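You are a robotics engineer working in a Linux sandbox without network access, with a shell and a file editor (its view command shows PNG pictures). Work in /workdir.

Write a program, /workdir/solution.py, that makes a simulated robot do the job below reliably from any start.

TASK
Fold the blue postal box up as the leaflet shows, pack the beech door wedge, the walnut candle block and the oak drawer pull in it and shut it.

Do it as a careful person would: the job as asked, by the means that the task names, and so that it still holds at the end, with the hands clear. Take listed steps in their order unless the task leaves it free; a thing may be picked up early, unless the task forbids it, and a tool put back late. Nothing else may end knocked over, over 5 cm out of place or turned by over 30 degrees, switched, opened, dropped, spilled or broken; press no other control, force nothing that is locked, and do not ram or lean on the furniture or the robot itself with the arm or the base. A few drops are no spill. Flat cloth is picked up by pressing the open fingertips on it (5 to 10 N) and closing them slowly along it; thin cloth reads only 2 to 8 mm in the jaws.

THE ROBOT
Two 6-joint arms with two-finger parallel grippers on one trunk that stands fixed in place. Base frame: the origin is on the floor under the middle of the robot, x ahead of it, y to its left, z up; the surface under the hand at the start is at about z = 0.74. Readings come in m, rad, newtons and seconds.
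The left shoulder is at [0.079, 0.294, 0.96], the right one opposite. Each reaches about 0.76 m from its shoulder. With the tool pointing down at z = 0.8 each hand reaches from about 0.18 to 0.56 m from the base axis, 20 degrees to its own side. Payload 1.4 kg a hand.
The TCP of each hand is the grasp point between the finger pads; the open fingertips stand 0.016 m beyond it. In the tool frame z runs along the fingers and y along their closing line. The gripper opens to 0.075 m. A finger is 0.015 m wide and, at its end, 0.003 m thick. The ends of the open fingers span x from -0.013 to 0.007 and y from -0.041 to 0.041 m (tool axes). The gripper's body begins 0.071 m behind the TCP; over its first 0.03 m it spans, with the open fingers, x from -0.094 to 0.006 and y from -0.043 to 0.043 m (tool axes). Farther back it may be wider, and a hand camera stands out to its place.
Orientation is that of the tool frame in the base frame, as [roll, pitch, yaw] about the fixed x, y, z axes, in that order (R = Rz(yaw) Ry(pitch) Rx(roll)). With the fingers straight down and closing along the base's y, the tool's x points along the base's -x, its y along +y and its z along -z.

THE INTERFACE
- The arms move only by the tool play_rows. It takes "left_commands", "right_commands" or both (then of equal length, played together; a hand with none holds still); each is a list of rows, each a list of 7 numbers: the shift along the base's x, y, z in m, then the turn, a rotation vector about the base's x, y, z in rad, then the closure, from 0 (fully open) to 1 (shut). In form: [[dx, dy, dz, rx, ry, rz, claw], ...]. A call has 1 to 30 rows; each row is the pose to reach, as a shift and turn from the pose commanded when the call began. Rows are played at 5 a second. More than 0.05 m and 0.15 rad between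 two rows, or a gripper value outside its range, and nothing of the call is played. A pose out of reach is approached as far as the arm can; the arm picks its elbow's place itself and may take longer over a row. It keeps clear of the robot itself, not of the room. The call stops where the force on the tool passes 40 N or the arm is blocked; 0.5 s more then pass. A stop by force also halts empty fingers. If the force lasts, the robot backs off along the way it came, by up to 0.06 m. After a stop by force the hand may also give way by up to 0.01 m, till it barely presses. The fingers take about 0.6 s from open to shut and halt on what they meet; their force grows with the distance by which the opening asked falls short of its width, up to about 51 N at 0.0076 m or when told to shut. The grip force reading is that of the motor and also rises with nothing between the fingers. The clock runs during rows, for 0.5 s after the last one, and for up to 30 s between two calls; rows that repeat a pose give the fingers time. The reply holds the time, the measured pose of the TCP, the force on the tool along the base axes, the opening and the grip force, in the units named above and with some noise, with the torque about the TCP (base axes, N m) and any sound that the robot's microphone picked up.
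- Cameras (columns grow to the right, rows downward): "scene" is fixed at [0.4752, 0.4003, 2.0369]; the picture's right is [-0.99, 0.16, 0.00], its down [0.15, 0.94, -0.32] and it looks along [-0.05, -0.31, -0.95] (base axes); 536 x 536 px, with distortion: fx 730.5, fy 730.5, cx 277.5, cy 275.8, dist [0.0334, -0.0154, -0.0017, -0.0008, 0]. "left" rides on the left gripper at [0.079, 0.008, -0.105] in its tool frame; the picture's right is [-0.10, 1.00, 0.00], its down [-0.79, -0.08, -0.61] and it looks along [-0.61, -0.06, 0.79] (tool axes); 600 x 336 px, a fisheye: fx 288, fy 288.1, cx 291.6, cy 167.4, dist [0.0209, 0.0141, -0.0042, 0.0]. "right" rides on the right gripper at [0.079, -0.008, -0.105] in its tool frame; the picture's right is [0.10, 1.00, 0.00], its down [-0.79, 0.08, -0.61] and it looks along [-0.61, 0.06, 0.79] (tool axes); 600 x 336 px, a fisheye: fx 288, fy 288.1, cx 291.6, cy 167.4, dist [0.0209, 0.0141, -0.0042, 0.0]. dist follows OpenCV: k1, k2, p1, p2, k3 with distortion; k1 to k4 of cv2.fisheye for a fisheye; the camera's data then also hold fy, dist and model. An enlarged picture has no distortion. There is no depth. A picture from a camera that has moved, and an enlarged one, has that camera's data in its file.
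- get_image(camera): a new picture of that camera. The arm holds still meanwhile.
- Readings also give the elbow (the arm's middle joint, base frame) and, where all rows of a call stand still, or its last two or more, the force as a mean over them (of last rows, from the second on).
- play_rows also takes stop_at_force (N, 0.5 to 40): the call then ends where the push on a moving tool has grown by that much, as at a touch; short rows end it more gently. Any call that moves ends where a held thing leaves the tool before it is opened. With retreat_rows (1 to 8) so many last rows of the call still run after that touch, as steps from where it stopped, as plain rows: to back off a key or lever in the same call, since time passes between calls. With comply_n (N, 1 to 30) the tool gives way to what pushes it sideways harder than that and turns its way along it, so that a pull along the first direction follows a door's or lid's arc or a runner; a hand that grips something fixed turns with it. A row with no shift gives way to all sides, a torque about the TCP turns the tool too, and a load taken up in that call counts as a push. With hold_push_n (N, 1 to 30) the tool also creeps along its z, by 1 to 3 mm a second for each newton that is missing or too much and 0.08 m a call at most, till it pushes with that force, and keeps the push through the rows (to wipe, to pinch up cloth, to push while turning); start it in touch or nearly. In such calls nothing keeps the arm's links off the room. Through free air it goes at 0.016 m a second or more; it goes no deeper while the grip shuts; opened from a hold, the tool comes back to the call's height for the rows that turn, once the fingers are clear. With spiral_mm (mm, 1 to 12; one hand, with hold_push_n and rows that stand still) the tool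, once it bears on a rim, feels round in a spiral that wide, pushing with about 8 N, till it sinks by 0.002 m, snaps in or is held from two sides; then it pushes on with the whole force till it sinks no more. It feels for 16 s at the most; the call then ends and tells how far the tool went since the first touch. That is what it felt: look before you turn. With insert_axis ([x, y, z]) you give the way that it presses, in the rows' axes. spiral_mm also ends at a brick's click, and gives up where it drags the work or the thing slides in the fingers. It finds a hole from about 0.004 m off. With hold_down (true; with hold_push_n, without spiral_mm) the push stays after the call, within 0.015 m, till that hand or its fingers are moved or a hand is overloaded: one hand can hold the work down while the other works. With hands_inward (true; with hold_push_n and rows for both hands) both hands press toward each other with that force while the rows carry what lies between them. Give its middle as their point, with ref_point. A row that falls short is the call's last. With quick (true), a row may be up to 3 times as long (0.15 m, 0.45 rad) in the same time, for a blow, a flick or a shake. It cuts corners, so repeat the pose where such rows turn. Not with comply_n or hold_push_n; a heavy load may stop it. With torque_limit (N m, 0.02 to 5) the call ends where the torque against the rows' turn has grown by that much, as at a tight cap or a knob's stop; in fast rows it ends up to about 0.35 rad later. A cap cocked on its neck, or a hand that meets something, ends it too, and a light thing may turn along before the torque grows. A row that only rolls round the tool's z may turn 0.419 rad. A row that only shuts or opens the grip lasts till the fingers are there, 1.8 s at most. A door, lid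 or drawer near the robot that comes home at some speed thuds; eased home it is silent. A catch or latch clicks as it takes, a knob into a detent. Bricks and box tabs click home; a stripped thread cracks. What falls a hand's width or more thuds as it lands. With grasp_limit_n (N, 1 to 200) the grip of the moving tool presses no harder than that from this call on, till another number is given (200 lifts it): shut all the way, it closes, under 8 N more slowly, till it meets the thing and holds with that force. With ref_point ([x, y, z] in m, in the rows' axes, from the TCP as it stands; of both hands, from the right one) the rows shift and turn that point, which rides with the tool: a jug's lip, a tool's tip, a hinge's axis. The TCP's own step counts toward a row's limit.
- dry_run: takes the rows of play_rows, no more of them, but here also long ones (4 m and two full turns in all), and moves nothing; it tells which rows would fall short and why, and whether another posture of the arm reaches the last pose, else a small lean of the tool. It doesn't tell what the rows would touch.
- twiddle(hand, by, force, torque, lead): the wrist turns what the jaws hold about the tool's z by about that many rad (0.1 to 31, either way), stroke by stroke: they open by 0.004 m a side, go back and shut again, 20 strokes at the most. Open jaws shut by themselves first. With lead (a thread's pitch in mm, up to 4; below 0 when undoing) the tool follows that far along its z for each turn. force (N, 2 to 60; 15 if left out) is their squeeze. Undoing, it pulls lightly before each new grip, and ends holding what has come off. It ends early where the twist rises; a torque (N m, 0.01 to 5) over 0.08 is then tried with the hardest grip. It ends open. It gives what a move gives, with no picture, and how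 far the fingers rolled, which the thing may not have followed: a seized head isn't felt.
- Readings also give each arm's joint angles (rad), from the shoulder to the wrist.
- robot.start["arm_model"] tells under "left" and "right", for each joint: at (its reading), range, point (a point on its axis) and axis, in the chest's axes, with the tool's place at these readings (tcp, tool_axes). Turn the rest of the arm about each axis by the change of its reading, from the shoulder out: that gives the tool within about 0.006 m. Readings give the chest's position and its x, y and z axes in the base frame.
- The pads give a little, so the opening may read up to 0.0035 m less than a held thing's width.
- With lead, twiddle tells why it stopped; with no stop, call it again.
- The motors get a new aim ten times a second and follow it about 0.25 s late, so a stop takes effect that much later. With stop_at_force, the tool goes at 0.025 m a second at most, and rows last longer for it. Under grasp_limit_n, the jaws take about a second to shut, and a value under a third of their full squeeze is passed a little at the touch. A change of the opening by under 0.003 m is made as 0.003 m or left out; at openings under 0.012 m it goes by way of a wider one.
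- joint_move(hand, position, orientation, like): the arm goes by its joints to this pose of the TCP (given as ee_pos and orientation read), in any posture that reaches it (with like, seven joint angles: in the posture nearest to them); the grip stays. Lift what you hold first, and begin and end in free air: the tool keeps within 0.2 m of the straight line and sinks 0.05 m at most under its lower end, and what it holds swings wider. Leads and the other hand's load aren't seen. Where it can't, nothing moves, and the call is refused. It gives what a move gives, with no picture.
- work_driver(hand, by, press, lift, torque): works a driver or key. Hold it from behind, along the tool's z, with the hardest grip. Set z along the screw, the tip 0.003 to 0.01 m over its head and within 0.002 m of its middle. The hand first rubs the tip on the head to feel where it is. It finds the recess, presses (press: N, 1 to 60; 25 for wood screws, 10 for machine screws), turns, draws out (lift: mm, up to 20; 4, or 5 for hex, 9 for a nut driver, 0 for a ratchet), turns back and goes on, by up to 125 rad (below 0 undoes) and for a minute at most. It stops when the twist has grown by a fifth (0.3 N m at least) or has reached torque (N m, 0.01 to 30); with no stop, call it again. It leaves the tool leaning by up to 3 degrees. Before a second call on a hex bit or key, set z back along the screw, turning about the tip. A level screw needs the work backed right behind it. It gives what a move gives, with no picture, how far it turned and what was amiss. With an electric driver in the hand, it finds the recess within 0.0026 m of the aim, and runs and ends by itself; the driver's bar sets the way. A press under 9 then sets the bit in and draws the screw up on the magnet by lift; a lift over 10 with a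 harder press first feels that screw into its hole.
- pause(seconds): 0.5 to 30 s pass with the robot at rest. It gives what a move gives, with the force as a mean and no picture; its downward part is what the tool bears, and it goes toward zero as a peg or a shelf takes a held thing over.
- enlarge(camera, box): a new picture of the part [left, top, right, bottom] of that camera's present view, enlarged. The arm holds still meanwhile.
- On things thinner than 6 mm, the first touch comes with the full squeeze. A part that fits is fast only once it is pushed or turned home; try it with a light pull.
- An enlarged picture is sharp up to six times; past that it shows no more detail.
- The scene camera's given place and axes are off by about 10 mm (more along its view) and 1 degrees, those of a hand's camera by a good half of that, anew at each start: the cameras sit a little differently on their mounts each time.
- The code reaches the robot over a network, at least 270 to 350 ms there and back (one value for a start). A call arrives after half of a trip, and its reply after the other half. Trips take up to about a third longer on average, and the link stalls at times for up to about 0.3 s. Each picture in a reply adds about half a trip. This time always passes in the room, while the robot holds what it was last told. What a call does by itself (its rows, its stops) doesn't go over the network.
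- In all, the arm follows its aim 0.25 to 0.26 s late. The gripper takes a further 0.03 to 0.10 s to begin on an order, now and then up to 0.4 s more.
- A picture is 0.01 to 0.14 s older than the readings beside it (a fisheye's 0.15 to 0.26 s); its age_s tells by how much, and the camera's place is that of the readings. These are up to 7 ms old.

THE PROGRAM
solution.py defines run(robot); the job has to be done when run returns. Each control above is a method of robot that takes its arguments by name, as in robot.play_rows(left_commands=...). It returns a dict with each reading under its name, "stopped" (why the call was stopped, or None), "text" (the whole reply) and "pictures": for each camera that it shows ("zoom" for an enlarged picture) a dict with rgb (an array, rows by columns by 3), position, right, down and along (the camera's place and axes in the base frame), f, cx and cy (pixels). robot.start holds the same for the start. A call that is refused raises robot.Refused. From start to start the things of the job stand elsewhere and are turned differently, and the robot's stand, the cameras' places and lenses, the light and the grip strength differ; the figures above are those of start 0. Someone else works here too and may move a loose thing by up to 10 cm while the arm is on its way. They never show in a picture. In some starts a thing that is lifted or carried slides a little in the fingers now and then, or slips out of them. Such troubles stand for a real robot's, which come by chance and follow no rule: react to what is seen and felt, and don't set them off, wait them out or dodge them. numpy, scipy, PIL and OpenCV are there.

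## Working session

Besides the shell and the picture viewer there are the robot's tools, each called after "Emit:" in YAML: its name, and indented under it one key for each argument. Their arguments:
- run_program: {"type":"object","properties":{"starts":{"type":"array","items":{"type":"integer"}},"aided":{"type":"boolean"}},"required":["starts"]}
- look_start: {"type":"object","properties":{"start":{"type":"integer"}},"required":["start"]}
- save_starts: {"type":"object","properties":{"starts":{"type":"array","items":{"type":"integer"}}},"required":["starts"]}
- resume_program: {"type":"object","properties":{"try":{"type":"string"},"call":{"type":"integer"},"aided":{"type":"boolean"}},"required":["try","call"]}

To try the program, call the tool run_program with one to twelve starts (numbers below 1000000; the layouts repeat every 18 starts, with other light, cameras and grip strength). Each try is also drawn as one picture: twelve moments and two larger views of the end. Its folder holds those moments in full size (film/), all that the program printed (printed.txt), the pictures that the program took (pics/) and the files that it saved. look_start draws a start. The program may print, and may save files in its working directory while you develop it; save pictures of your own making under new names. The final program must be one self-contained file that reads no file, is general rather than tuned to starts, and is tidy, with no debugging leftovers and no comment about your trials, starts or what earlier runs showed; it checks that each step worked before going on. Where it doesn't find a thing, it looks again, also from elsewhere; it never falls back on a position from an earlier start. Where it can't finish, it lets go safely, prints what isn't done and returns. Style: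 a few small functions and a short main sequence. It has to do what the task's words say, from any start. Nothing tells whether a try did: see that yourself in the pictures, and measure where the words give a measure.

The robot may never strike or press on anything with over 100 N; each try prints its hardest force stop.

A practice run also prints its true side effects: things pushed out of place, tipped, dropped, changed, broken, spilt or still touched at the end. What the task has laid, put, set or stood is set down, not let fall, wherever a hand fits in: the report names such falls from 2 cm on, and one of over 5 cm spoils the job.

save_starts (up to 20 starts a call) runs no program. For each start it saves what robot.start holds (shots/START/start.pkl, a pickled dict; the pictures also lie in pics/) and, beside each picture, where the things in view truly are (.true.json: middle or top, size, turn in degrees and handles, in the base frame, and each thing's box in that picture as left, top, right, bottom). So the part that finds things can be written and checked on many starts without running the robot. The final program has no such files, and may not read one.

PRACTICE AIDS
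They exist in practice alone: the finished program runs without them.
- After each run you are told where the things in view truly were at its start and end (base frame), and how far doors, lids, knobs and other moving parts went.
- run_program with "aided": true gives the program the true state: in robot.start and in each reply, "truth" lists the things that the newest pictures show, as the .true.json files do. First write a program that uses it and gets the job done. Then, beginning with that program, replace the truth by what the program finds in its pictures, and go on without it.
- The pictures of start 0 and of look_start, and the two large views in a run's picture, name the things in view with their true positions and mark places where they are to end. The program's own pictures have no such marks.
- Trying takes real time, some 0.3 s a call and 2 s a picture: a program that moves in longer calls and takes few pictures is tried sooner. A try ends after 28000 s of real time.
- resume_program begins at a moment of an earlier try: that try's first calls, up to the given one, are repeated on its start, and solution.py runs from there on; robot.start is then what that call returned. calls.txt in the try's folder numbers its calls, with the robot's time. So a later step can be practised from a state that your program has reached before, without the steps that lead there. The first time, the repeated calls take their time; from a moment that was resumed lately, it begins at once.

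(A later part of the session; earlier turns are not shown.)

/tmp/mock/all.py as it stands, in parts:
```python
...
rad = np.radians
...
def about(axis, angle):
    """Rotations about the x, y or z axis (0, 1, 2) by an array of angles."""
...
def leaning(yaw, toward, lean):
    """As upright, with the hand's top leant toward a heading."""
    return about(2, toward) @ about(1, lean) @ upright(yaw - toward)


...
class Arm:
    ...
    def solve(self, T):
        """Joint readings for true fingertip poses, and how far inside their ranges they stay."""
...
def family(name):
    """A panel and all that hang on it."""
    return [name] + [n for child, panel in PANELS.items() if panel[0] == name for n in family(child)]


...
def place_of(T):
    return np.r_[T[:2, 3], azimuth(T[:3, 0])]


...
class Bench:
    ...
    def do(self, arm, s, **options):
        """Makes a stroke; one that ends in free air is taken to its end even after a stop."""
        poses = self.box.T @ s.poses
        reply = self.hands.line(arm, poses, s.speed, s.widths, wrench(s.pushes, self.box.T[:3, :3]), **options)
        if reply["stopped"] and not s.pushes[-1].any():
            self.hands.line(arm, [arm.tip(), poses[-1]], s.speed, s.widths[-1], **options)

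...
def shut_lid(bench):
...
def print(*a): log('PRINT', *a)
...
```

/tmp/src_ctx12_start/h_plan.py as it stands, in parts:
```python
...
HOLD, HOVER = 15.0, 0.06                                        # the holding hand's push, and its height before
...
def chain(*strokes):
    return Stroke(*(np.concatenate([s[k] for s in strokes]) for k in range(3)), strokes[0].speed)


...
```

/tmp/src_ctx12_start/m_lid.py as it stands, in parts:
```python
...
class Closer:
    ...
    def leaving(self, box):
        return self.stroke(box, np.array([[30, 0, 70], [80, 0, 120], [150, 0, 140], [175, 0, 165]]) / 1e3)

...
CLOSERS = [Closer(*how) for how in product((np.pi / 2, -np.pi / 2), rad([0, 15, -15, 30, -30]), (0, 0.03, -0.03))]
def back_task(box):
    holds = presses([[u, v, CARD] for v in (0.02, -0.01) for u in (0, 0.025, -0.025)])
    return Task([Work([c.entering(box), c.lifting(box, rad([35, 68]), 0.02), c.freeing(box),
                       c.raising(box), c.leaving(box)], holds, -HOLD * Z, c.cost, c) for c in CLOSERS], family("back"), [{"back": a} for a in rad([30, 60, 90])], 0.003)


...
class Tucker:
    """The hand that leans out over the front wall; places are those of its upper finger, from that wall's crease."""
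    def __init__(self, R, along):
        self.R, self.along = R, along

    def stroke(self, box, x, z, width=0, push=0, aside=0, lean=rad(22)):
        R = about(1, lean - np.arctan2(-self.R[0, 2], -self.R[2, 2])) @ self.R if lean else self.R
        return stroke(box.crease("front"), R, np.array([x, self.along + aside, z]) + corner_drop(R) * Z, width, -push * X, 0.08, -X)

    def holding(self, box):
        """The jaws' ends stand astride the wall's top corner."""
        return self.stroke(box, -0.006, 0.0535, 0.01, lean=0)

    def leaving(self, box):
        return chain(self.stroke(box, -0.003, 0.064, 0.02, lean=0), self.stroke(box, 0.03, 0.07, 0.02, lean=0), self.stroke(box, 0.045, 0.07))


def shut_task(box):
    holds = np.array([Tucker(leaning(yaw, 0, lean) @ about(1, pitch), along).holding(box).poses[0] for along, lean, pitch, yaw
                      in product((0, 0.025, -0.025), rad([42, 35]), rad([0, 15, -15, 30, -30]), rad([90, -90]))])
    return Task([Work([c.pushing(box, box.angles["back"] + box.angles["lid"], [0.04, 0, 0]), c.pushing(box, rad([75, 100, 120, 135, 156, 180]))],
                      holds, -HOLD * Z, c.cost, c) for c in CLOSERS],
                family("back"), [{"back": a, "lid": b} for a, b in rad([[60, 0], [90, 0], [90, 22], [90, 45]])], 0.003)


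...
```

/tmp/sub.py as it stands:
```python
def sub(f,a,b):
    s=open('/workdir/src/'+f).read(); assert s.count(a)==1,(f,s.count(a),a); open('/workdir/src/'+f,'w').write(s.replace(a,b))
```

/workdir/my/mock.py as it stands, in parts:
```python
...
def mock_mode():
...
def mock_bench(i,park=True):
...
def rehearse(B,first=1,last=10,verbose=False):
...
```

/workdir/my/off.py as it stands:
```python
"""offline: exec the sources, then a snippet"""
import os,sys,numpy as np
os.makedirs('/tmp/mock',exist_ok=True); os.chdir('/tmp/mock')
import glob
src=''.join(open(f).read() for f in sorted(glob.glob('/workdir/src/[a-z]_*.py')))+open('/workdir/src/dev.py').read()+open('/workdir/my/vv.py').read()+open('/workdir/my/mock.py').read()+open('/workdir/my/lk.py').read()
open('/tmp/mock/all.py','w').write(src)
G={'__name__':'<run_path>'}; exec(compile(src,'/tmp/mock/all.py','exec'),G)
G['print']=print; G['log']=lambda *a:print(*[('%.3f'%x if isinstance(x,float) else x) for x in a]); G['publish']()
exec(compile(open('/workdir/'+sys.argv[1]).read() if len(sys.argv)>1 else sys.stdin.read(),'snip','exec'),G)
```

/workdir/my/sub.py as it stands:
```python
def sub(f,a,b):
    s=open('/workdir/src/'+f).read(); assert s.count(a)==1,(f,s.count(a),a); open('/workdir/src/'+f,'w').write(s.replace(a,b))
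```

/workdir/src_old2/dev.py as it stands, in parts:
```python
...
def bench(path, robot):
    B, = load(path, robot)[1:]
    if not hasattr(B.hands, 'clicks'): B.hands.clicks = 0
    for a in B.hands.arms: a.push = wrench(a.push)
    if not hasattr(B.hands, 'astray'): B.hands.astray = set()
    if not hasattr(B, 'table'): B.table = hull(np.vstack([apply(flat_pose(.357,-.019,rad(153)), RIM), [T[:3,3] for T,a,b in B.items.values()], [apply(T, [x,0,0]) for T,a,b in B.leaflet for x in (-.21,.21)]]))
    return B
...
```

```bash
cd /workdir; cat src/h_plan.py
```

```text
# ---------------------------------------------------------------- planning

Stroke = namedtuple("Stroke", "poses widths pushes speed")      # of the fingertips, in the box's frame
Work = namedtuple("Work", "strokes holds press cost how")       # the other hand may press at one of the holds
Task = namedtuple("Task", "works moving states enough", defaults=((), 0.006))   # states: angles that moving panels pass
Plan = namedtuple("Plan", "room arm work hold")                 # hold: the other hand's pose in the box's frame
AMPLE = 0.02                                                    # more room than this is no better
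HOLD, HOVER = 15.0, 0.06                                        # the holding hand's push, and its height before
HOLD_TURNS = np.array([(yaw, toward, lean) for yaw in rad(np.arange(0, 360, 24)) for lean in rad([12, 30, 45])
                       for toward in rad(np.arange(0, 360, 30 if lean > 0.3 else 90))])


def stroke(frame, R, points, widths, pushes=(0, 0, 0), speed=0.08, side=np.zeros(3)):
    """The pad of the finger on that side (with none, the middle) goes through points of a frame."""
    points = np.atleast_2d(points)
    widths = np.broadcast_to(widths, len(points))
    aside = R[..., 1] * np.sign(R[..., 1] @ side)[..., None] * widths[:, None] / 2
    return Stroke(frame @ pose(R, points - aside), widths, wrench(pushes, frame[:3, :3]) + np.zeros((len(points), 6)), speed)


def chain(*strokes):
    return Stroke(*(np.concatenate([s[k] for s in strokes]) for k in range(3)), strokes[0].speed)


def arc(radius, angles, along=0.0):
    """Points round a crease, in its frame."""
    angles = np.atleast_1d(angles)
    return np.c_[radius * np.cos(angles), along + 0 * angles, radius * np.sin(angles)]


def corner_drop(R):
    """How far the fingertips' lowest corner lies under their middle."""
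    return 0.006 * np.abs(R[..., 2, 0])


def elbow_room(arm, T, width, push, things, panels):
    """The balls of an arm at some poses and at its aims for them, and the room that it has, in m or tens of rad."""
    q, margin = arm.solve(T)
    aim = q + arm.strain(q, push)
    balls, aimed = arm_balls(arm, q, width), arm_balls(arm, aim, width)
    margin = np.minimum.reduce([margin, arm.margin(aim), 2.25 - q[..., 2]])
    card = np.minimum(gaps(balls, panels), over_table(balls))[..., TIPS:].min(-1)
    give = np.linalg.norm(aimed[0][..., 0, :] - balls[0][..., 0, :], axis=-1)
    room = np.minimum.reduce([(margin - 0.03) / 10, card + 0.004, gaps(balls, things).min(-1) - 0.008,
                              gaps(aimed, [CHEST]).min(-1) - 0.008, (0.135 - give) / 2])
    return q, np.stack([balls[0], aimed[0]]), balls[1], room


def presses(points):
    """All the poses in which shut fingers may press on some points."""
    R = leaning(*HOLD_TURNS.T)
    return pose(R, np.array(points)[:, None] + corner_drop(R)[:, None] * Z).reshape(-1, 4, 4)


def best_hold(arm, box, work, things, table, panels, swept):
    """The best of a work's holds, clear of the balls that the other arm sweeps."""
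    down, press = box.T @ work.holds, work.press
    cost = 0.006 * (1 + down[:, 2, 2]) + np.linspace(0, 0.002, len(down))
    able = (arm.solve(down)[1] > 0.1) & (inside(table, down[:, :3, 3]) > 0.005)
    best = -1, None
    if not able.any():
        return best
    down, cost = down[able], cost[able]
    _, middles, radii, room = elbow_room(arm, np.stack([down, backed(down, HOVER)]), 0, [[box.T[:3, :3] @ press], [0 * Z]], things, panels)
    room = np.minimum(room.min(0), AMPLE) - cost
    for batch in np.array_split(np.argsort(-room), len(room) // 40 + 1):
        if room[batch[0]] <= best[0] + 0.001:
            break
        apart = np.minimum(ball_gap((middles[:, 0, batch], radii), swept).min(0),
                           ball_gap((middles[0, 1, batch], radii), [part[:len(radii)] for part in swept]))
        score = np.minimum(room[batch], apart - 0.02 - cost[batch])
        if score.max() > best[0]:
            best = score.max(), inv(box.T) @ down[batch[score.argmax()]]
    return best


def joined(works):
    """The poses, openings and pushes of each work, as arrays."""
    return [np.array([np.concatenate([s[k] for s in work.strokes]) for work in works]) for k in range(3)]


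def backing(table, T, pushes):
    """The room that the table's edge leaves to fingertips that press down hard."""
    return np.where(pushes[..., 2] < -10, (inside(table, T[..., :3, 3]) - 0.015) / 2, 1)


def hopes(arms, places, table, works):
    """For each place of the box, the most room that the joints, the table and the robot's chest leave to any of the works."""
    poses, widths, pushes = joined(works)
    best = np.full(len(places), -1.0)
    for arm in arms:
        T = places[:, None, None] @ poses
        q, margin = arm.solve(T)
        room = np.minimum((np.minimum(margin, 2.25 - q[..., 2]) - 0.03) / 10, backing(table, T, pushes))
        room = np.minimum(room, gaps((apply(T, HAND[EXTREMES, :3]), HAND[EXTREMES, 3]), [CHEST]).min(-1) - 0.008)
        best = np.maximum(best, (np.minimum(room.min(-1), AMPLE) - [work.cost for work in works]).max(-1))
    return best


def choose(arms, box, things, table, task):
    """The arm and the way of working that leave the most room, with a hold for the other hand if one is asked for."""
    works, standing = task.works, box.blocks(set(PANELS) - set(task.moving))
    if not works:
        return Plan(-1, None, None, None)
    passing = standing + [block for angles in task.states for block in box.folded(angles).blocks(task.moving)]
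    poses, widths, pushes = joined(works)
    options = []
    for arm in arms:
        q, middles, radii, room = elbow_room(arm, box.T @ poses, widths, wrench(pushes, box.T[:3, :3]), things, standing)
        room = np.minimum(room, backing(table, box.T @ poses, pushes)).min(1)
        room = np.minimum(room, AMPLE) - [work.cost for work in works] - (np.abs(np.diff(q, axis=1)).max((1, 2)) > 2)
        options += [(room[k], arm, work, middles[:, k], radii) for k, work in enumerate(works)]
    best = Plan(-1, None, None, None)
    for room, arm, work, middles, radii in sorted(options, key=lambda option: -option[0])[:12]:
        if room <= max(best.room + 0.002, -0.015):
            break
        hold = None
        if work.holds is not None:
            other = arms[1 - arms.index(arm)]
            held, hold = best_hold(other, box, work, things, table, passing, outstanding(middles, radii))
            room = min(room, held - work.cost)
        if room > best.room:
            best = Plan(room, arm, work, hold)
    return best


def outstanding(middles, radii, count=7):
    """The balls of a few of an arm's postures, the first one first, that stand for all of them."""
    middles = middles.reshape(-1, len(radii), 3)
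    picked = [0]
    for _ in range(count - 1):
        picked.append(np.abs(middles[:, None] - middles[picked]).max((2, 3)).min(1).argmax())
    return middles[picked].reshape(-1, 3), np.tile(radii, count)


def standby(arm):
    """Joint angles with the hand out of the way, on its own side."""
    return arm.solve(pose(upright(np.pi + arm.aside), arm.foot * [1, 1, 0] + 0.26 * heading(arm.aside) + 0.98 * Z))[0]


def route(arms, goals, widths, things, panels, rng):
    """Joint angles for both arms to pass through on the way to their goals, clear of all things and of each other."""
    ends = np.array([[arm.goal for arm in arms], [goals.get(arm, arm.goal) for arm in arms]])
    free = np.array([arm in goals for arm in arms])[:, None]
    away = np.array([standby(arm) for arm in arms])
    best = np.inf, None
    for spread in (0, 0.1, 0.2, 0.3, 0.4, 0.4, 0.6, 0.6):
        count = 60 if spread else 1
        share = np.sort(rng.uniform(-0.3, 1.3, (count, 2, 2, 1)), 1).clip(0, 1) if spread else np.reshape([.3, .6], (1, 2, 1, 1))
        vias = ends[0] + share * (ends[1] - ends[0])
        vias += free * spread * (rng.uniform(0, 2, (count, 1, 2, 1)) ** 2 / 2 * (away - vias)
                                 + rng.normal(size=(count, 1, 2, 6)) * 0.6 - np.array([0, 1, 1, -2, 0, 0]) / 3)
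        ways = np.concatenate([np.broadcast_to(ends[:1], (count, 1, 2, 6)), vias, np.broadcast_to(ends[1:], (count, 1, 2, 6))], 1)
        q = np.concatenate([np.linspace(ways[:, k], ways[:, k + 1], 9, axis=1) for k in range(3)], 1)
        balls = [arm_balls(arm, q[:, :, k], max(arm.width, widths.get(arm, 0))) for k, arm in enumerate(arms)]
        tips = [arm_balls(arm, q[:, :, k], min(arm.width, widths.get(arm, JAW))) for k, arm in enumerate(arms)]
        rooms = [ball_gap(*balls) - 0.02]
        for k, arm in enumerate(arms):
            rooms += [gaps(balls[k], things).min(-1) - 0.01, np.minimum(gaps(balls[k], panels), over_table(balls[k])).min(-1),
                      gaps((tips[k][0][..., :TIPS, :], tips[k][1][:TIPS]), things + panels).min(-1), arm.margin(q[:, :, k]) / 5]
        rooms = np.array(rooms)
        lack = (np.minimum(np.minimum(rooms[..., :1], rooms[..., -1:]) - 0.003, 0.015) - rooms).max((0, 2)).clip(0)
        cost = 1000 * lack + (np.abs(np.diff(ways, axis=1)) * [2, 2, 1, 1, 1, 1]).max((2, 3)).sum(1)
        if cost.min() < best[0]:
            best = cost.min(), ways[cost.argmin()], lack[cost.argmin()]
        if best[2] < 0.001:
            break
    log("route", spread, best[0], best[2])
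    if best[2] > 0.012:
        raise Failed("no free way for the arms")
    return {arm: best[1][1:, k] for k, arm in enumerate(arms) if arm in goals}
```

```bash
cd /workdir; python3 my/off.py <<'E' 2>&1 | tail -30
mock_mode(); lg=log
log=lambda *a:None
B=mock_bench(12)
print(rehearse(B,1,9))
pickle.dump(None,open('/tmp/x','wb'))
print(place_of(B.box.T)*[100,100,57.3])
log=lg
try: shut_lid(B)
except Failed: traceback.print_exc()
E
```

```text
Traceback (most recent call last):
  File "snip", line 8, in <module>
  File "/tmp/mock/all.py", line 2253, in shut_lid
    if tuck_flap(bench, arm, closer, tucker, offset):
       ~~~~~~~~~^^^^^^^^^^^^^^^^^^^^^^^^^^^^^^^^^^^^
  File "/tmp/mock/all.py", line 2238, in tuck_flap
    bench.do(other, chain(tucker.stroke(box, 0.005, 0.075), tucker.stroke(box, 0.05, 0.1)))
    ~~~~~~~~^^^^^^^^^^^^^^^^^^^^^^^^^^^^^^^^^^^^^^^^^^^^^^^^^^^^^^^^^^^^^^^^^^^^^^^^^^^^^^^
  File "/tmp/mock/all.py", line 2384, in do_
    r = _do(B, arm, s, **k); _note(B, arm, s); return r
  File "/tmp/mock/all.py", line 1297, in do
    reply = self.hands.line(arm, poses, s.speed, s.widths, wrench(s.pushes, self.box.T[:3, :3]), **options)
  File "/tmp/mock/all.py", line 823, in line
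    raise Failed("a hand can't reach")
<run_path>.Failed: a hand can't reach
| 12 -1000 S(40,-18,163) 11 | 19 10 -8 S(38,-21,163) 12 -1000 S(44,-15,-173) 13 | 16 | 11 | 20 16 -1000 S(48,-9,151) 16 | -3 S(48,-9,163) 14 | o5 | b-9 D12 b-10 S(52,-3,139) b9 | w-38 D16 w5 t=713 calls=231 cpu=21
[ 52.    -3.   139.01]
plan ['back'] 0.012 right p[-30. 284. 116.] cam 8 lean 34 to 117 HOLD p[ 25. -80.  55.] cam 18 lean 45 to -45
route 0.100 2.448 0.000
```

```bash
cd /workdir; PYTHONPATH=my python3 - <<'E'
from sub import sub
sub('h_plan.py', '''Work = namedtuple("Work", "strokes holds press cost how")       # the other hand may press at one of the holds
''', '''# The other hand may press at one of a work's holds, if it also reaches the later poses that go with that one.
Work = namedtuple("Work", "strokes holds press cost how later", defaults=(None,))
''')
sub('h_plan.py', '''    best = -1, None
    if not able.any():''', '''    if work.later is not None:
        able &= (arm.solve(box.T @ work.later)[1] > 0.04).all(-1)
    best = -1, None
    if not able.any():''')
sub('m_lid.py', '''        self.R, self.along = R, along

    def stroke(self, box, x, z, width=0, push=0, aside=0, lean=rad(22)):
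        R = about(1, lean - np.arctan2(-self.R[0, 2], -self.R[2, 2])) @ self.R if lean else self.R
        return''', '''        self.leant, self.steep, self.along = R, about(1, rad(22) - np.arctan2(-R[0, 2], -R[2, 2])) @ R, along

    def stroke(self, box, x, z, width=0, push=0, aside=0, steep=True):
        R = self.steep if steep else self.leant
        return''')
sub('m_lid.py', '''0.0535, 0.01, lean=0)''', '''0.0535, 0.01, steep=False)''')
sub('m_lid.py', '''        return chain(self.stroke(box, -0.003, 0.064, 0.02, lean=0), self.stroke(box, 0.03, 0.07, 0.02, lean=0), self.stroke(box, 0.045, 0.07))
''', '''        return chain(*(self.stroke(box, x, z, 0.02, steep=False) for x, z in ((-0.003, 0.064), (0.03, 0.07))), self.stroke(box, 0.045, 0.07))

    def retreating(self, box):
        return chain(self.stroke(box, 0.005, 0.075), self.stroke(box, 0.05, 0.1))
''')
sub('m_lid.py', '''    holds = np.array([Tucker(leaning(yaw, 0, lean) @ about(1, pitch), along).holding(box).poses[0] for along, lean, pitch, yaw
                      in product((0, 0.025, -0.025), rad([42, 35]), rad([0, 15, -15, 30, -30]), rad([90, -90]))])
''', '''    tuckers = [Tucker(leaning(yaw, 0, lean) @ about(1, pitch), along) for along, lean, pitch, yaw
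               in product((0, 0.025, -0.025), rad([42, 35]), rad([0, 15, -15, 30, -30]), rad([90, -90]))]
    holds = np.array([tucker.holding(box).poses[0] for tucker in tuckers])
    later = np.array([chain(tucker.leaving(box), tucker.retreating(box)).poses for tucker in tuckers])
''')
sub('m_lid.py', '''holds, -HOLD * Z, c.cost, c) for c in CLOSERS],
                family("back"), [{"back": a, "lid": b}''', '''holds, -HOLD * Z, c.cost, c, later) for c in CLOSERS],
                family("back"), [{"back": a, "lid": b}''')
sub('m_lid.py', '''    bench.do(other, chain(tucker.stroke(box, 0.005, 0.075), tucker.stroke(box, 0.05, 0.1)))
''', '''    bench.do(other, tucker.retreating(box))
''')
E
./b.sh 'auto(robot)'; time my/mock_all.sh 's/ t=.*//; s/^([0-9]+) .*\| ([^|]*\|[^|]*)$/\1 \2/' | tr '\n' ';'
```

```text
0 w10 | 18;1 w10 | 18;2 w-45 D10 w10 | 18;3 w2 | 18;4 w10 | 18;5 w10 | 19;6 w-18 D17 w8 | 16;7 w9 | 18;8 w10 | 18;9 w5 | 17;10 w-45 D13 w9 | 16;11 w-6 D19 w9 | 17;12 w-38 D16 w5 | -1000 S(50,-3,139) 13;13 w10 | -1000 S(40,3,-179) 19;14 w8 | 18;15 w5 | 18;16 w-17 D14 w10 | 16;17 w-4 | 2 S(42,-12,-174) 16;
real	3m39.714s
user	6m3.203s
sys	0m7.686s
```

Emit:
run_program:
  starts: [1,2,4,8,9,10,11,12,13,14,15,17]
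  aided: true

```text
start 1: the program ran to its end; ended at 1047 s after 447 calls; force stops 1, the hardest at 40 N; side effects: none; picture: runs/069_start1/film.png
truly, at the start (base frame, m): blue postal box middle [0.38, -0.143, 0.741], turned 101.0 degrees; beech door wedge middle [0.633, 0.01, 0.754], turned -156.0 degrees; blue postal box inside top [0.378, -0.143, 0.743], turned 101.0 degrees; walnut candle block middle [0.5, 0.126, 0.754], turned -155.0 degrees; oak drawer pull middle [0.536, 0.276, 0.754], turned -110.0 degrees; blue postal box back wall middle [0.275, -0.163, 0.741], turned to -0.0 degrees (shut 90.0, open 0.0); blue postal box right back ear middle [0.255, -0.053, 0.741], turned to 0.0 degrees (shut 90.0, open 0.0); blue postal box right side middle [0.359, -0.033, 0.741], turned to 0.0 degrees (shut 90.0, open 0.0); blue postal box lid middle [0.174, -0.181, 0.741], turned to 0.0 degrees (shut 90.0, open 0.0); blue postal box right lid wing middle [0.152, -0.082, 0.741], turned to 0.0 degrees (shut 90.0, open 0.0); blue postal box left back ear middle [0.295, -0.273, 0.741], turned to 0.0 degrees (shut 90.0, open 0.0); blue postal box left side middle [0.4, -0.253, 0.741], turned to 0.0 degrees (shut 90.0, open 0.0); blue postal box front wall middle [0.485, -0.124, 0.741], turned to -0.0 degrees (shut 90.0, open 0.0); blue postal box right front ear middle [0.465, -0.013, 0.741], turned to -0.0 degrees (shut 90.0, open 0.0); blue postal box wall top middle [0.514, -0.118, 0.741], turned to -0.0 degrees (shut 90.0, open 0.0); blue postal box left lid wing middle [0.19, -0.282, 0.741], turned to 0.0 degrees (shut 90.0, open 0.0)
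truly, at the end (base frame, m): blue postal box middle [0.417, -0.035, 0.741], turned 177.0 degrees; beech door wedge middle [0.633, 0.01, 0.754], turned -156.0 degrees; blue postal box inside top [0.417, -0.037, 0.743], turned 177.0 degrees; walnut candle block middle [0.5, 0.126, 0.754], turned -155.0 degrees; oak drawer pull middle [0.536, 0.276, 0.754], turned -110.0 degrees; blue postal box wall top middle [0.422, 0.043, 0.793], turned to 82.9 degrees (shut 90.0, open 0.0); blue postal box inner wall middle [0.421, 0.039, 0.768], turned to 96.2 degrees (shut 90.0, open 0.0); blue postal box front wall middle [0.422, 0.046, 0.767], turned to 89.5 degrees (shut 90.0, open 0.0); blue postal box right side middle [0.331, -0.03, 0.767], turned to 89.6 degrees (shut 90.0, open 0.0); blue postal box right front ear middle [0.364, 0.046, 0.767], turned to 89.6 degrees (shut 90.0, open 0.0); blue postal box left front ear middle [0.479, 0.04, 0.768], turned to 89.6 degrees (shut 90.0, open 0.0); blue postal box right back ear middle [0.354, -0.112, 0.767], turned to 85.2 degrees (shut 90.0, open 0.0); blue postal box left side middle [0.504, -0.041, 0.767], turned to 88.8 degrees (shut 90.0, open 0.0); blue postal box left back ear middle [0.471, -0.12, 0.768], turned to 84.1 degrees (shut 90.0, open 0.0); blue postal box back wall middle [0.411, -0.142, 0.741], turned to 0.0 degrees (shut 90.0, open 0.0); blue postal box lid flap middle [0.399, -0.334, 0.757], turned to 48.5 degrees (shut 90.0, open 0.0)
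truly, parts that move: blue postal box back wall turns from 90 (shut) to 0 (open) degrees: -0 at the start, -0.8 to 2.9 on the way, 0 at the end; blue postal box right back ear turns from 90 (shut) to 0 (open) degrees: 0 at the start, -5.5 to 143.9 on the way, 85.2 at the end; blue postal box right side turns from 90 (shut) to 0 (open) degrees: 0 at the start, 0 to 137.3 on the way, 89.6 at the end; blue postal box lid turns from 90 (shut) to 0 (open) degrees: 0 at the start, -0.2 to 0.2 on the way, -0.1 at the end; blue postal box right lid wing turns from 90 (shut) to 0 (open) degrees: 0 at the start, 0 to 163.2 on the way, 95.2 at the end; blue postal box left back ear turns from 90 (shut) to 0 (open) degrees: 0 at the start, -6.2 to 142.9 on the way, 84.1 at the end; blue postal box left side turns from 90 (shut) to 0 (open) degrees: 0 at the start, 0 to 137.6 on the way, 88.8 at the end; blue postal box front wall turns from 90 (shut) to 0 (open) degrees: -0 at the start, -0.6 to 92.4 on the way, 89.5 at the end

start 2: the program ran to its end; ended at 1114 s after 493 calls; force stops 0; side effects: none; picture: runs/069_start2/film.png
truly, at the start (base frame, m): blue postal box middle [0.459, -0.03, 0.741], turned 140.0 degrees; beech door wedge middle [0.726, -0.023, 0.754], turned -10.0 degrees; blue postal box inside top [0.458, -0.031, 0.743], turned 140.0 degrees; walnut candle block middle [0.742, 0.121, 0.754], turned -53.0 degrees; oak drawer pull middle [0.644, 0.191, 0.754], turned -111.0 degrees; blue postal box lid middle [0.323, -0.189, 0.741], turned to 0.0 degrees (shut 90.0, open 0.0); blue postal box back wall middle [0.389, -0.111, 0.741], turned to -0.0 degrees (shut 90.0, open 0.0); blue postal box left lid wing middle [0.398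, -0.257, 0.741], turned to 0.0 degrees (shut 90.0, open 0.0); blue postal box left back ear middle [0.475, -0.184, 0.741], turned to 0.0 degrees (shut 90.0, open 0.0); blue postal box right lid wing middle [0.244, -0.126, 0.741], turned to 0.0 degrees (shut 90.0, open 0.0); blue postal box right back ear middle [0.304, -0.038, 0.741], turned to 0.0 degrees (shut 90.0, open 0.0); blue postal box lid flap middle [0.26, -0.263, 0.741], turned to 0.0 degrees (shut 90.0, open 0.0); blue postal box right side middle [0.373, 0.043, 0.741], turned to 0.0 degrees (shut 90.0, open 0.0); blue postal box left side middle [0.544, -0.102, 0.741], turned to 0.0 degrees (shut 90.0, open 0.0); blue postal box right front ear middle [0.443, 0.125, 0.741], turned to -0.0 degrees (shut 90.0, open 0.0); blue postal box front wall middle [0.528, 0.052, 0.741], turned to -0.0 degrees (shut 90.0, open 0.0)
truly, at the end (base frame, m): blue postal box middle [0.438, -0.003, 0.741], turned 173.0 degrees; beech door wedge middle [0.726, -0.023, 0.754], turned -10.0 degrees; blue postal box inside top [0.437, -0.005, 0.743], turned 173.0 degrees; walnut candle block middle [0.742, 0.121, 0.754], turned -53.0 degrees; oak drawer pull middle [0.644, 0.191, 0.754], turned -111.0 degrees; blue postal box wall top middle [0.447, 0.075, 0.793], turned to 82.3 degrees (shut 90.0, open 0.0); blue postal box inner wall middle [0.446, 0.071, 0.768], turned to 96.8 degrees (shut 90.0, open 0.0); blue postal box right side middle [0.352, 0.006, 0.767], turned to 90.1 degrees (shut 90.0, open 0.0); blue postal box front wall middle [0.447, 0.078, 0.767], turned to 89.5 degrees (shut 90.0, open 0.0); blue postal box right front ear middle [0.39, 0.081, 0.767], turned to 89.6 degrees (shut 90.0, open 0.0);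 blue postal box right back ear middle [0.371, -0.075, 0.767], turned to 89.9 degrees (shut 90.0, open 0.0); blue postal box left side middle [0.524, -0.013, 0.767], turned to 88.8 degrees (shut 90.0, open 0.0); blue postal box left back ear middle [0.486, -0.091, 0.768], turned to 83.1 degrees (shut 90.0, open 0.0); blue postal box back wall middle [0.425, -0.11, 0.742], turned to 0.0 degrees (shut 90.0, open 0.0); blue postal box lid flap middle [0.403, -0.301, 0.758], turned to 49.8 degrees (shut 90.0, open 0.0); blue postal box left lid wing middle [0.494, -0.224, 0.761], turned to 91.8 degrees (shut 90.0, open 0.0)
truly, parts that move: blue postal box lid turns from 90 (shut) to 0 (open) degrees: 0 at the start, -0.3 to 0.5 on the way, -0.1 at the end; blue postal box back wall turns from 90 (shut) to 0 (open) degrees: -0 at the start, -0.6 to 4.3 on the way, 0 at the end; blue postal box left lid wing turns from 90 (shut) to 0 (open) degrees: 0 at the start, 0 to 156 on the way, 91.8 at the end; blue postal box left back ear turns from 90 (shut) to 0 (open) degrees: 0 at the start, -8.1 to 143.1 on the way, 83.1 at the end; blue postal box right lid wing turns from 90 (shut) to 0 (open) degrees: 0 at the start, 0 to 158.7 on the way, 93.8 at the end; blue postal box right back ear turns from 90 (shut) to 0 (open) degrees: 0 at the start, -3 to 156.7 on the way, 89.9 at the end; blue postal box lid flap turns from 90 (shut) to 0 (open) degrees: 0 at the start, 0 to 99.3 on the way, 49.8 at the end; blue postal box right side turns from 90 (shut) to 0 (open) degrees: 0 at the start, 0 to 136 on the way, 90.1 at the end

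start 4: the program ran to its end; ended at 933 s after 390 calls; force stops 2, the hardest at 40 N; side effects: post box inner is still touched; picture: runs/069_start4/film.png
truly, at the start (base frame, m): blue postal box middle [0.365, 0.217, 0.741], turned -168.0 degrees; beech door wedge middle [0.561, 0.518, 0.754], turned -9.0 degrees; blue postal box inside top [0.365, 0.215, 0.743], turned -168.0 degrees; walnut candle block middle [0.432, 0.48, 0.754], turned -143.0 degrees; oak drawer pull middle [0.32, 0.482, 0.754], turned -32.0 degrees; blue postal box right back ear middle [0.278, 0.088, 0.741], turned to 0.0 degrees (shut 90.0, open 0.0); blue postal box right lid wing middle [0.311, -0.013, 0.741], turned to 0.0 degrees (shut 90.0, open 0.0); blue postal box lid middle [0.41, 0.012, 0.741], turned to 0.0 degrees (shut 90.0, open 0.0); blue postal box back wall middle [0.388, 0.112, 0.741], turned to -0.0 degrees (shut 90.0, open 0.0); blue postal box right side middle [0.255, 0.193, 0.741], turned to -0.0 degrees (shut 90.0, open 0.0); blue postal box lid flap middle [0.43, -0.083, 0.741], turned to 0.0 degrees (shut 90.0, open 0.0); blue postal box inner wall middle [0.33, 0.377, 0.741], turned to -0.0 degrees (shut 90.0, open 0.0); blue postal box left lid wing middle [0.51, 0.031, 0.741], turned to 0.0 degrees (shut 90.0, open 0.0); blue postal box left back ear middle [0.497, 0.136, 0.741], turned to 0.0 degrees (shut 90.0, open 0.0); blue postal box right front ear middle [0.233, 0.298, 0.741], turned to -0.0 degrees (shut 90.0, open 0.0); blue postal box wall top middle [0.336, 0.35, 0.741], turned to -0.0 degrees (shut 90.0, open 0.0)
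truly, at the end (base frame, m): blue postal box middle [0.427, -0.008, 0.741], turned 176.0 degrees; beech door wedge middle [0.561, 0.518, 0.754], turned -9.0 degrees; blue postal box inside top [0.427, -0.01, 0.743], turned 176.0 degrees; walnut candle block middle [0.432, 0.48, 0.754], turned -143.0 degrees; oak drawer pull middle [0.32, 0.482, 0.754], turned -32.0 degrees; blue postal box inner wall middle [0.431, 0.041, 0.817], turned to 1.7 degrees (shut 90.0, open 0.0); blue postal box wall top middle [0.432, 0.057, 0.794], turned to 17.6 degrees (shut 90.0, open 0.0); blue postal box front wall middle [0.432, 0.066, 0.766], turned to 105.6 degrees (shut 90.0, open 0.0); blue postal box back wall middle [0.42, -0.115, 0.742], turned to 0.0 degrees (shut 90.0, open 0.0); blue postal box lid middle [0.412, -0.217, 0.741], turned to -0.0 degrees (shut 90.0, open 0.0); blue postal box right back ear middle [0.323, -0.08, 0.778], turned to 89.7 degrees (shut 90.0, open 0.0); blue postal box left back ear middle [0.521, -0.093, 0.777], turned to 91.8 degrees (shut 90.0, open 0.0); blue postal box right front ear middle [0.331, 0.1, 0.768], turned to 38.9 degrees (shut 90.0, open 0.0); blue postal box left front ear middle [0.536, 0.083, 0.77], turned to 44.6 degrees (shut 90.0, open 0.0); blue postal box right side middle [0.317, -0.001, 0.751], turned to 22.7 degrees (shut 90.0, open 0.0); blue postal box left side middle [0.537, -0.016, 0.751], turned to 21.9 degrees (shut 90.0, open 0.0)
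truly, parts that move: blue postal box right back ear turns from 90 (shut) to 0 (open) degrees: 0 at the start, -4.4 to 157.3 on the way, 89.7 at the end; blue postal box right lid wing turns from 90 (shut) to 0 (open) degrees: 0 at the start, 0 to 0.2 on the way, 0.2 at the end; blue postal box lid turns from 90 (shut) to 0 (open) degrees: 0 at the start, -0.5 to 0.5 on the way, -0 at the end; blue postal box back wall turns from 90 (shut) to 0 (open) degrees: -0 at the start, -0.9 to 0.5 on the way, 0 at the end; blue postal box right side turns from 90 (shut) to 0 (open) degrees: -0 at the start, -0 to 136.7 on the way, 22.7 at the end; blue postal box lid flap turns from 90 (shut) to 0 (open) degrees: 0 at the start, 0 to 0 on the way, -0 at the end; blue postal box inner wall turns from 90 (shut) to 0 (open) degrees: -0 at the start, -1.6 to 11.9 on the way, 1.7 at the end; blue postal box left lid wing turns from 90 (shut) to 0 (open) degrees: 0 at the start, 0 to 0.2 on the way, 0.2 at the end

start 8: the program ran to its end; ended at 1233 s after 535 calls; force stops 3, the hardest at 40 N; side effects: none; picture: runs/069_start8/film.png
truly, at the start (base frame, m): blue postal box middle [0.375, -0.195, 0.741], turned 119.0 degrees; beech door wedge middle [0.622, -0.089, 0.754], turned -160.0 degrees; blue postal box inside top [0.374, -0.195, 0.743], turned 119.0 degrees; walnut candle block middle [0.384, 0.106, 0.754], turned -102.0 degrees; oak drawer pull middle [0.486, 0.163, 0.754], turned 137.0 degrees; blue postal box back wall middle [0.281, -0.246, 0.741], turned to -0.0 degrees (shut 90.0, open 0.0); blue postal box right front ear middle [0.415, -0.045, 0.741], turned to -0.0 degrees (shut 90.0, open 0.0); blue postal box right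 side middle [0.321, -0.096, 0.741], turned to 0.0 degrees (shut 90.0, open 0.0); blue postal box left side middle [0.429, -0.293, 0.741], turned to 0.0 degrees (shut 90.0, open 0.0); blue postal box right back ear middle [0.227, -0.148, 0.741], turned to 0.0 degrees (shut 90.0, open 0.0); blue postal box left back ear middle [0.336, -0.344, 0.741], turned to 0.0 degrees (shut 90.0, open 0.0); blue postal box lid middle [0.192, -0.296, 0.741], turned to 0.0 degrees (shut 90.0, open 0.0); blue postal box front wall middle [0.469, -0.143, 0.741], turned to -0.0 degrees (shut 90.0, open 0.0); blue postal box wall top middle [0.494, -0.129, 0.741], turned to -0.0 degrees (shut 90.0, open 0.0); blue postal box right lid wing middle [0.14, -0.208, 0.741], turned to 0.0 degrees (shut 90.0, open 0.0); blue postal box left lid wing middle [0.238, -0.386, 0.741], turned to 0.0 degrees (shut 90.0, open 0.0)
truly, at the end (base frame, m): blue postal box middle [0.44, -0.065, 0.741], turned 167.0 degrees; beech door wedge middle [0.622, -0.089, 0.754], turned -160.0 degrees; blue postal box inside top [0.44, -0.066, 0.743], turned 167.0 degrees; walnut candle block middle [0.384, 0.106, 0.754], turned -102.0 degrees; oak drawer pull middle [0.486, 0.163, 0.754], turned 137.0 degrees; blue postal box wall top middle [0.457, 0.012, 0.793], turned to 81.5 degrees (shut 90.0, open 0.0); blue postal box right side middle [0.355, -0.046, 0.767], turned to 89.8 degrees (shut 90.0, open 0.0); blue postal box inner wall middle [0.456, 0.008, 0.768], turned to 97.6 degrees (shut 90.0, open 0.0); blue postal box right front ear middle [0.401, 0.024, 0.767], turned to 89.6 degrees (shut 90.0, open 0.0); blue postal box front wall middle [0.458, 0.015, 0.767], turned to 89.5 degrees (shut 90.0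, open 0.0); blue postal box right back ear middle [0.366, -0.129, 0.767], turned to 89.4 degrees (shut 90.0, open 0.0); blue postal box left front ear middle [0.513, -0.001, 0.768], turned to 89.6 degrees (shut 90.0, open 0.0); blue postal box left side middle [0.525, -0.084, 0.767], turned to 88.8 degrees (shut 90.0, open 0.0); blue postal box left back ear middle [0.48, -0.156, 0.768], turned to 85.6 degrees (shut 90.0, open 0.0); blue postal box back wall middle [0.417, -0.169, 0.742], turned to 0.0 degrees (shut 90.0, open 0.0); blue postal box lid flap middle [0.375, -0.357, 0.757], turned to 48.6 degrees (shut 90.0, open 0.0)
truly, parts that move: blue postal box back wall turns from 90 (shut) to 0 (open) degrees: -0 at the start, -1.3 to 4.1 on the way, 0 at the end; blue postal box right front ear turns from 90 (shut) to 0 (open) degrees: -0 at the start, -0.2 to 154 on the way, 89.6 at the end; blue postal box right side turns from 90 (shut) to 0 (open) degrees: 0 at the start, 0 to 134.2 on the way, 89.8 at the end; blue postal box left side turns from 90 (shut) to 0 (open) degrees: 0 at the start, 0 to 137.8 on the way, 88.8 at the end; blue postal box right back ear turns from 90 (shut) to 0 (open) degrees: 0 at the start, -0.2 to 154.5 on the way, 89.4 at the end; blue postal box left back ear turns from 90 (shut) to 0 (open) degrees: 0 at the start, -6.5 to 144.9 on the way, 85.6 at the end; blue postal box lid turns from 90 (shut) to 0 (open) degrees: 0 at the start, -0.3 to 1.2 on the way, -0.1 at the end; blue postal box front wall turns from 90 (shut) to 0 (open) degrees: -0 at the start, -0.3 to 97.6 on the way, 89.5 at the end

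start 9: the program ran to its end; ended at 1121 s after 514 calls; force stops 0; side effects: none; picture: runs/069_start9/film.png
truly, at the start (base frame, m): blue postal box middle [0.363, -0.183, 0.741], turned -146.0 degrees; beech door wedge middle [0.443, 0.173, 0.754], turned 166.0 degrees; blue postal box inside top [0.364, -0.185, 0.743], turned -146.0 degrees; walnut candle block middle [0.563, -0.005, 0.754], turned -55.0 degrees; oak drawer pull middle [0.343, 0.07, 0.754], turned -169.0 degrees; blue postal box right side middle [0.271, -0.247, 0.741], turned to -0.0 degrees (shut 90.0, open 0.0); blue postal box back wall middle [0.424, -0.272, 0.741], turned to -0.0 degrees (shut 90.0, open 0.0); blue postal box front wall middle [0.303, -0.095, 0.741], turned to -0.0 degrees (shut 90.0, open 0.0); blue postal box right back ear middle [0.331, -0.335, 0.741], turned to 0.0 degrees (shut 90.0, open 0.0); blue postal box right front ear middle [0.21, -0.158, 0.741], turned to -0.0 degrees (shut 90.0, open 0.0); blue postal box left front ear middle [0.395, -0.031, 0.741], turned to -0.0 degrees (shut 90.0, open 0.0); blue postal box inner wall middle [0.27, -0.047, 0.741], turned to -0.0 degrees (shut 90.0, open 0.0); blue postal box wall top middle [0.286, -0.071, 0.741], turned to -0.0 degrees (shut 90.0, open 0.0); blue postal box left side middle [0.456, -0.12, 0.741], turned to 0.0 degrees (shut 90.0, open 0.0); blue postal box left back ear middle [0.516, -0.208, 0.741], turned to 0.0 degrees (shut 90.0, open 0.0); blue postal box lid middle [0.482, -0.356, 0.741], turned to 0.0 degrees (shut 90.0, open 0.0)
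truly, at the end (base frame, m): blue postal box middle [0.366, -0.099, 0.741], turned -175.0 degrees; beech door wedge middle [0.443, 0.173, 0.754], turned 166.0 degrees; blue postal box inside top [0.367, -0.1, 0.743], turned -175.0 degrees; walnut candle block middle [0.563, -0.005, 0.754], turned -55.0 degrees; oak drawer pull middle [0.343, 0.07, 0.754], turned -169.0 degrees; blue postal box wall top middle [0.359, -0.021, 0.793], turned to 84.4 degrees (shut 90.0, open 0.0); blue postal box inner wall middle [0.359, -0.024, 0.768], turned to 94.8 degrees (shut 90.0, open 0.0); blue postal box right front ear middle [0.302, -0.026, 0.767], turned to 89.6 degrees (shut 90.0, open 0.0); blue postal box front wall middle [0.359, -0.017, 0.767], turned to 89.5 degrees (shut 90.0, open 0.0); blue postal box right side middle [0.28, -0.107, 0.767], turned to 89.2 degrees (shut 90.0, open 0.0); blue postal box right back ear middle [0.316, -0.183, 0.767], turned to 88.9 degrees (shut 90.0, open 0.0); blue postal box left side middle [0.453, -0.09, 0.767], turned to 89.0 degrees (shut 90.0, open 0.0); blue postal box left back ear middle [0.432, -0.171, 0.767], turned to 90.2 degrees (shut 90.0, open 0.0); blue postal box back wall middle [0.377, -0.206, 0.741], turned to 0.0 degrees (shut 90.0, open 0.0); blue postal box lid flap middle [0.395, -0.399, 0.755], turned to 39.5 degrees (shut 90.0, open 0.0); blue postal box right lid wing middle [0.306, -0.318, 0.761], turned to 93.0 degrees (shut 90.0, open 0.0)
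truly, parts that move: blue postal box right side turns from 90 (shut) to 0 (open) degrees: -0 at the start, -0 to 136.8 on the way, 89.2 at the end; blue postal box back wall turns from 90 (shut) to 0 (open) degrees: -0 at the start, -1 to 4.3 on the way, 0 at the end; blue postal box front wall turns from 90 (shut) to 0 (open) degrees: -0 at the start, -1.6 to 91.7 on the way, 89.5 at the end; blue postal box right back ear turns from 90 (shut) to 0 (open) degrees: 0 at the start, -4.6 to 156.3 on the way, 88.9 at the end; blue postal box right front ear turns from 90 (shut) to 0 (open) degrees: -0 at the start, -4.7 to 155.3 on the way, 89.6 at the end; blue postal box left front ear turns from 90 (shut) to 0 (open) degrees: -0 at the start, -6.7 to 157.4 on the way, 89.6 at the end; blue postal box inner wall turns from 90 (shut) to 0 (open) degrees: -0 at the start, -1.6 to 109.4 on the way, 94.8 at the end; blue postal box wall top turns from 90 (shut) to 0 (open) degrees: -0 at the start, -0.1 to 97 on the way, 84.4 at the end

start 10: the program ran to its end; ended at 1123 s after 511 calls; force stops 1, the hardest at 40 N; side effects: none; picture: runs/069_start10/film.png
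truly, at the start (base frame, m): blue postal box middle [0.39, -0.125, 0.741], turned 150.0 degrees; beech door wedge middle [0.502, 0.155, 0.754], turned 41.0 degrees; blue postal box inside top [0.389, -0.126, 0.743], turned 150.0 degrees; walnut candle block middle [0.701, 0.004, 0.754], turned 159.0 degrees; oak drawer pull middle [0.554, 0.083, 0.754], turned -35.0 degrees; blue postal box back wall middle [0.336, -0.218, 0.741], turned to -0.0 degrees (shut 90.0, open 0.0); blue postal box right back ear middle [0.24, -0.161, 0.741], turned to 0.0 degrees (shut 90.0, open 0.0); blue postal box right side middle [0.293, -0.069, 0.741], turned to 0.0 degrees (shut 90.0, open 0.0); blue postal box left back ear middle [0.434, -0.273, 0.741], turned to 0.0 degrees (shut 90.0, open 0.0); blue postal box left side middle [0.487, -0.181, 0.741], turned to 0.0 degrees (shut 90.0, open 0.0); blue postal box lid middle [0.286, -0.306, 0.741], turned to 0.0 degrees (shut 90.0, open 0.0); blue postal box front wall middle [0.443, -0.032, 0.741], turned to -0.0 degrees (shut 90.0, open 0.0); blue postal box right lid wing middle [0.196, -0.258, 0.741], turned to 0.0 degrees (shut 90.0, open 0.0); blue postal box left lid wing middle [0.372, -0.36, 0.741], turned to 0.0 degrees (shut 90.0, open 0.0); blue postal box wall top middle [0.458, -0.007, 0.741], turned to -0.0 degrees (shut 90.0, open 0.0); blue postal box right front ear middle [0.346, 0.024, 0.741], turned to -0.0 degrees (shut 90.0, open 0.0)
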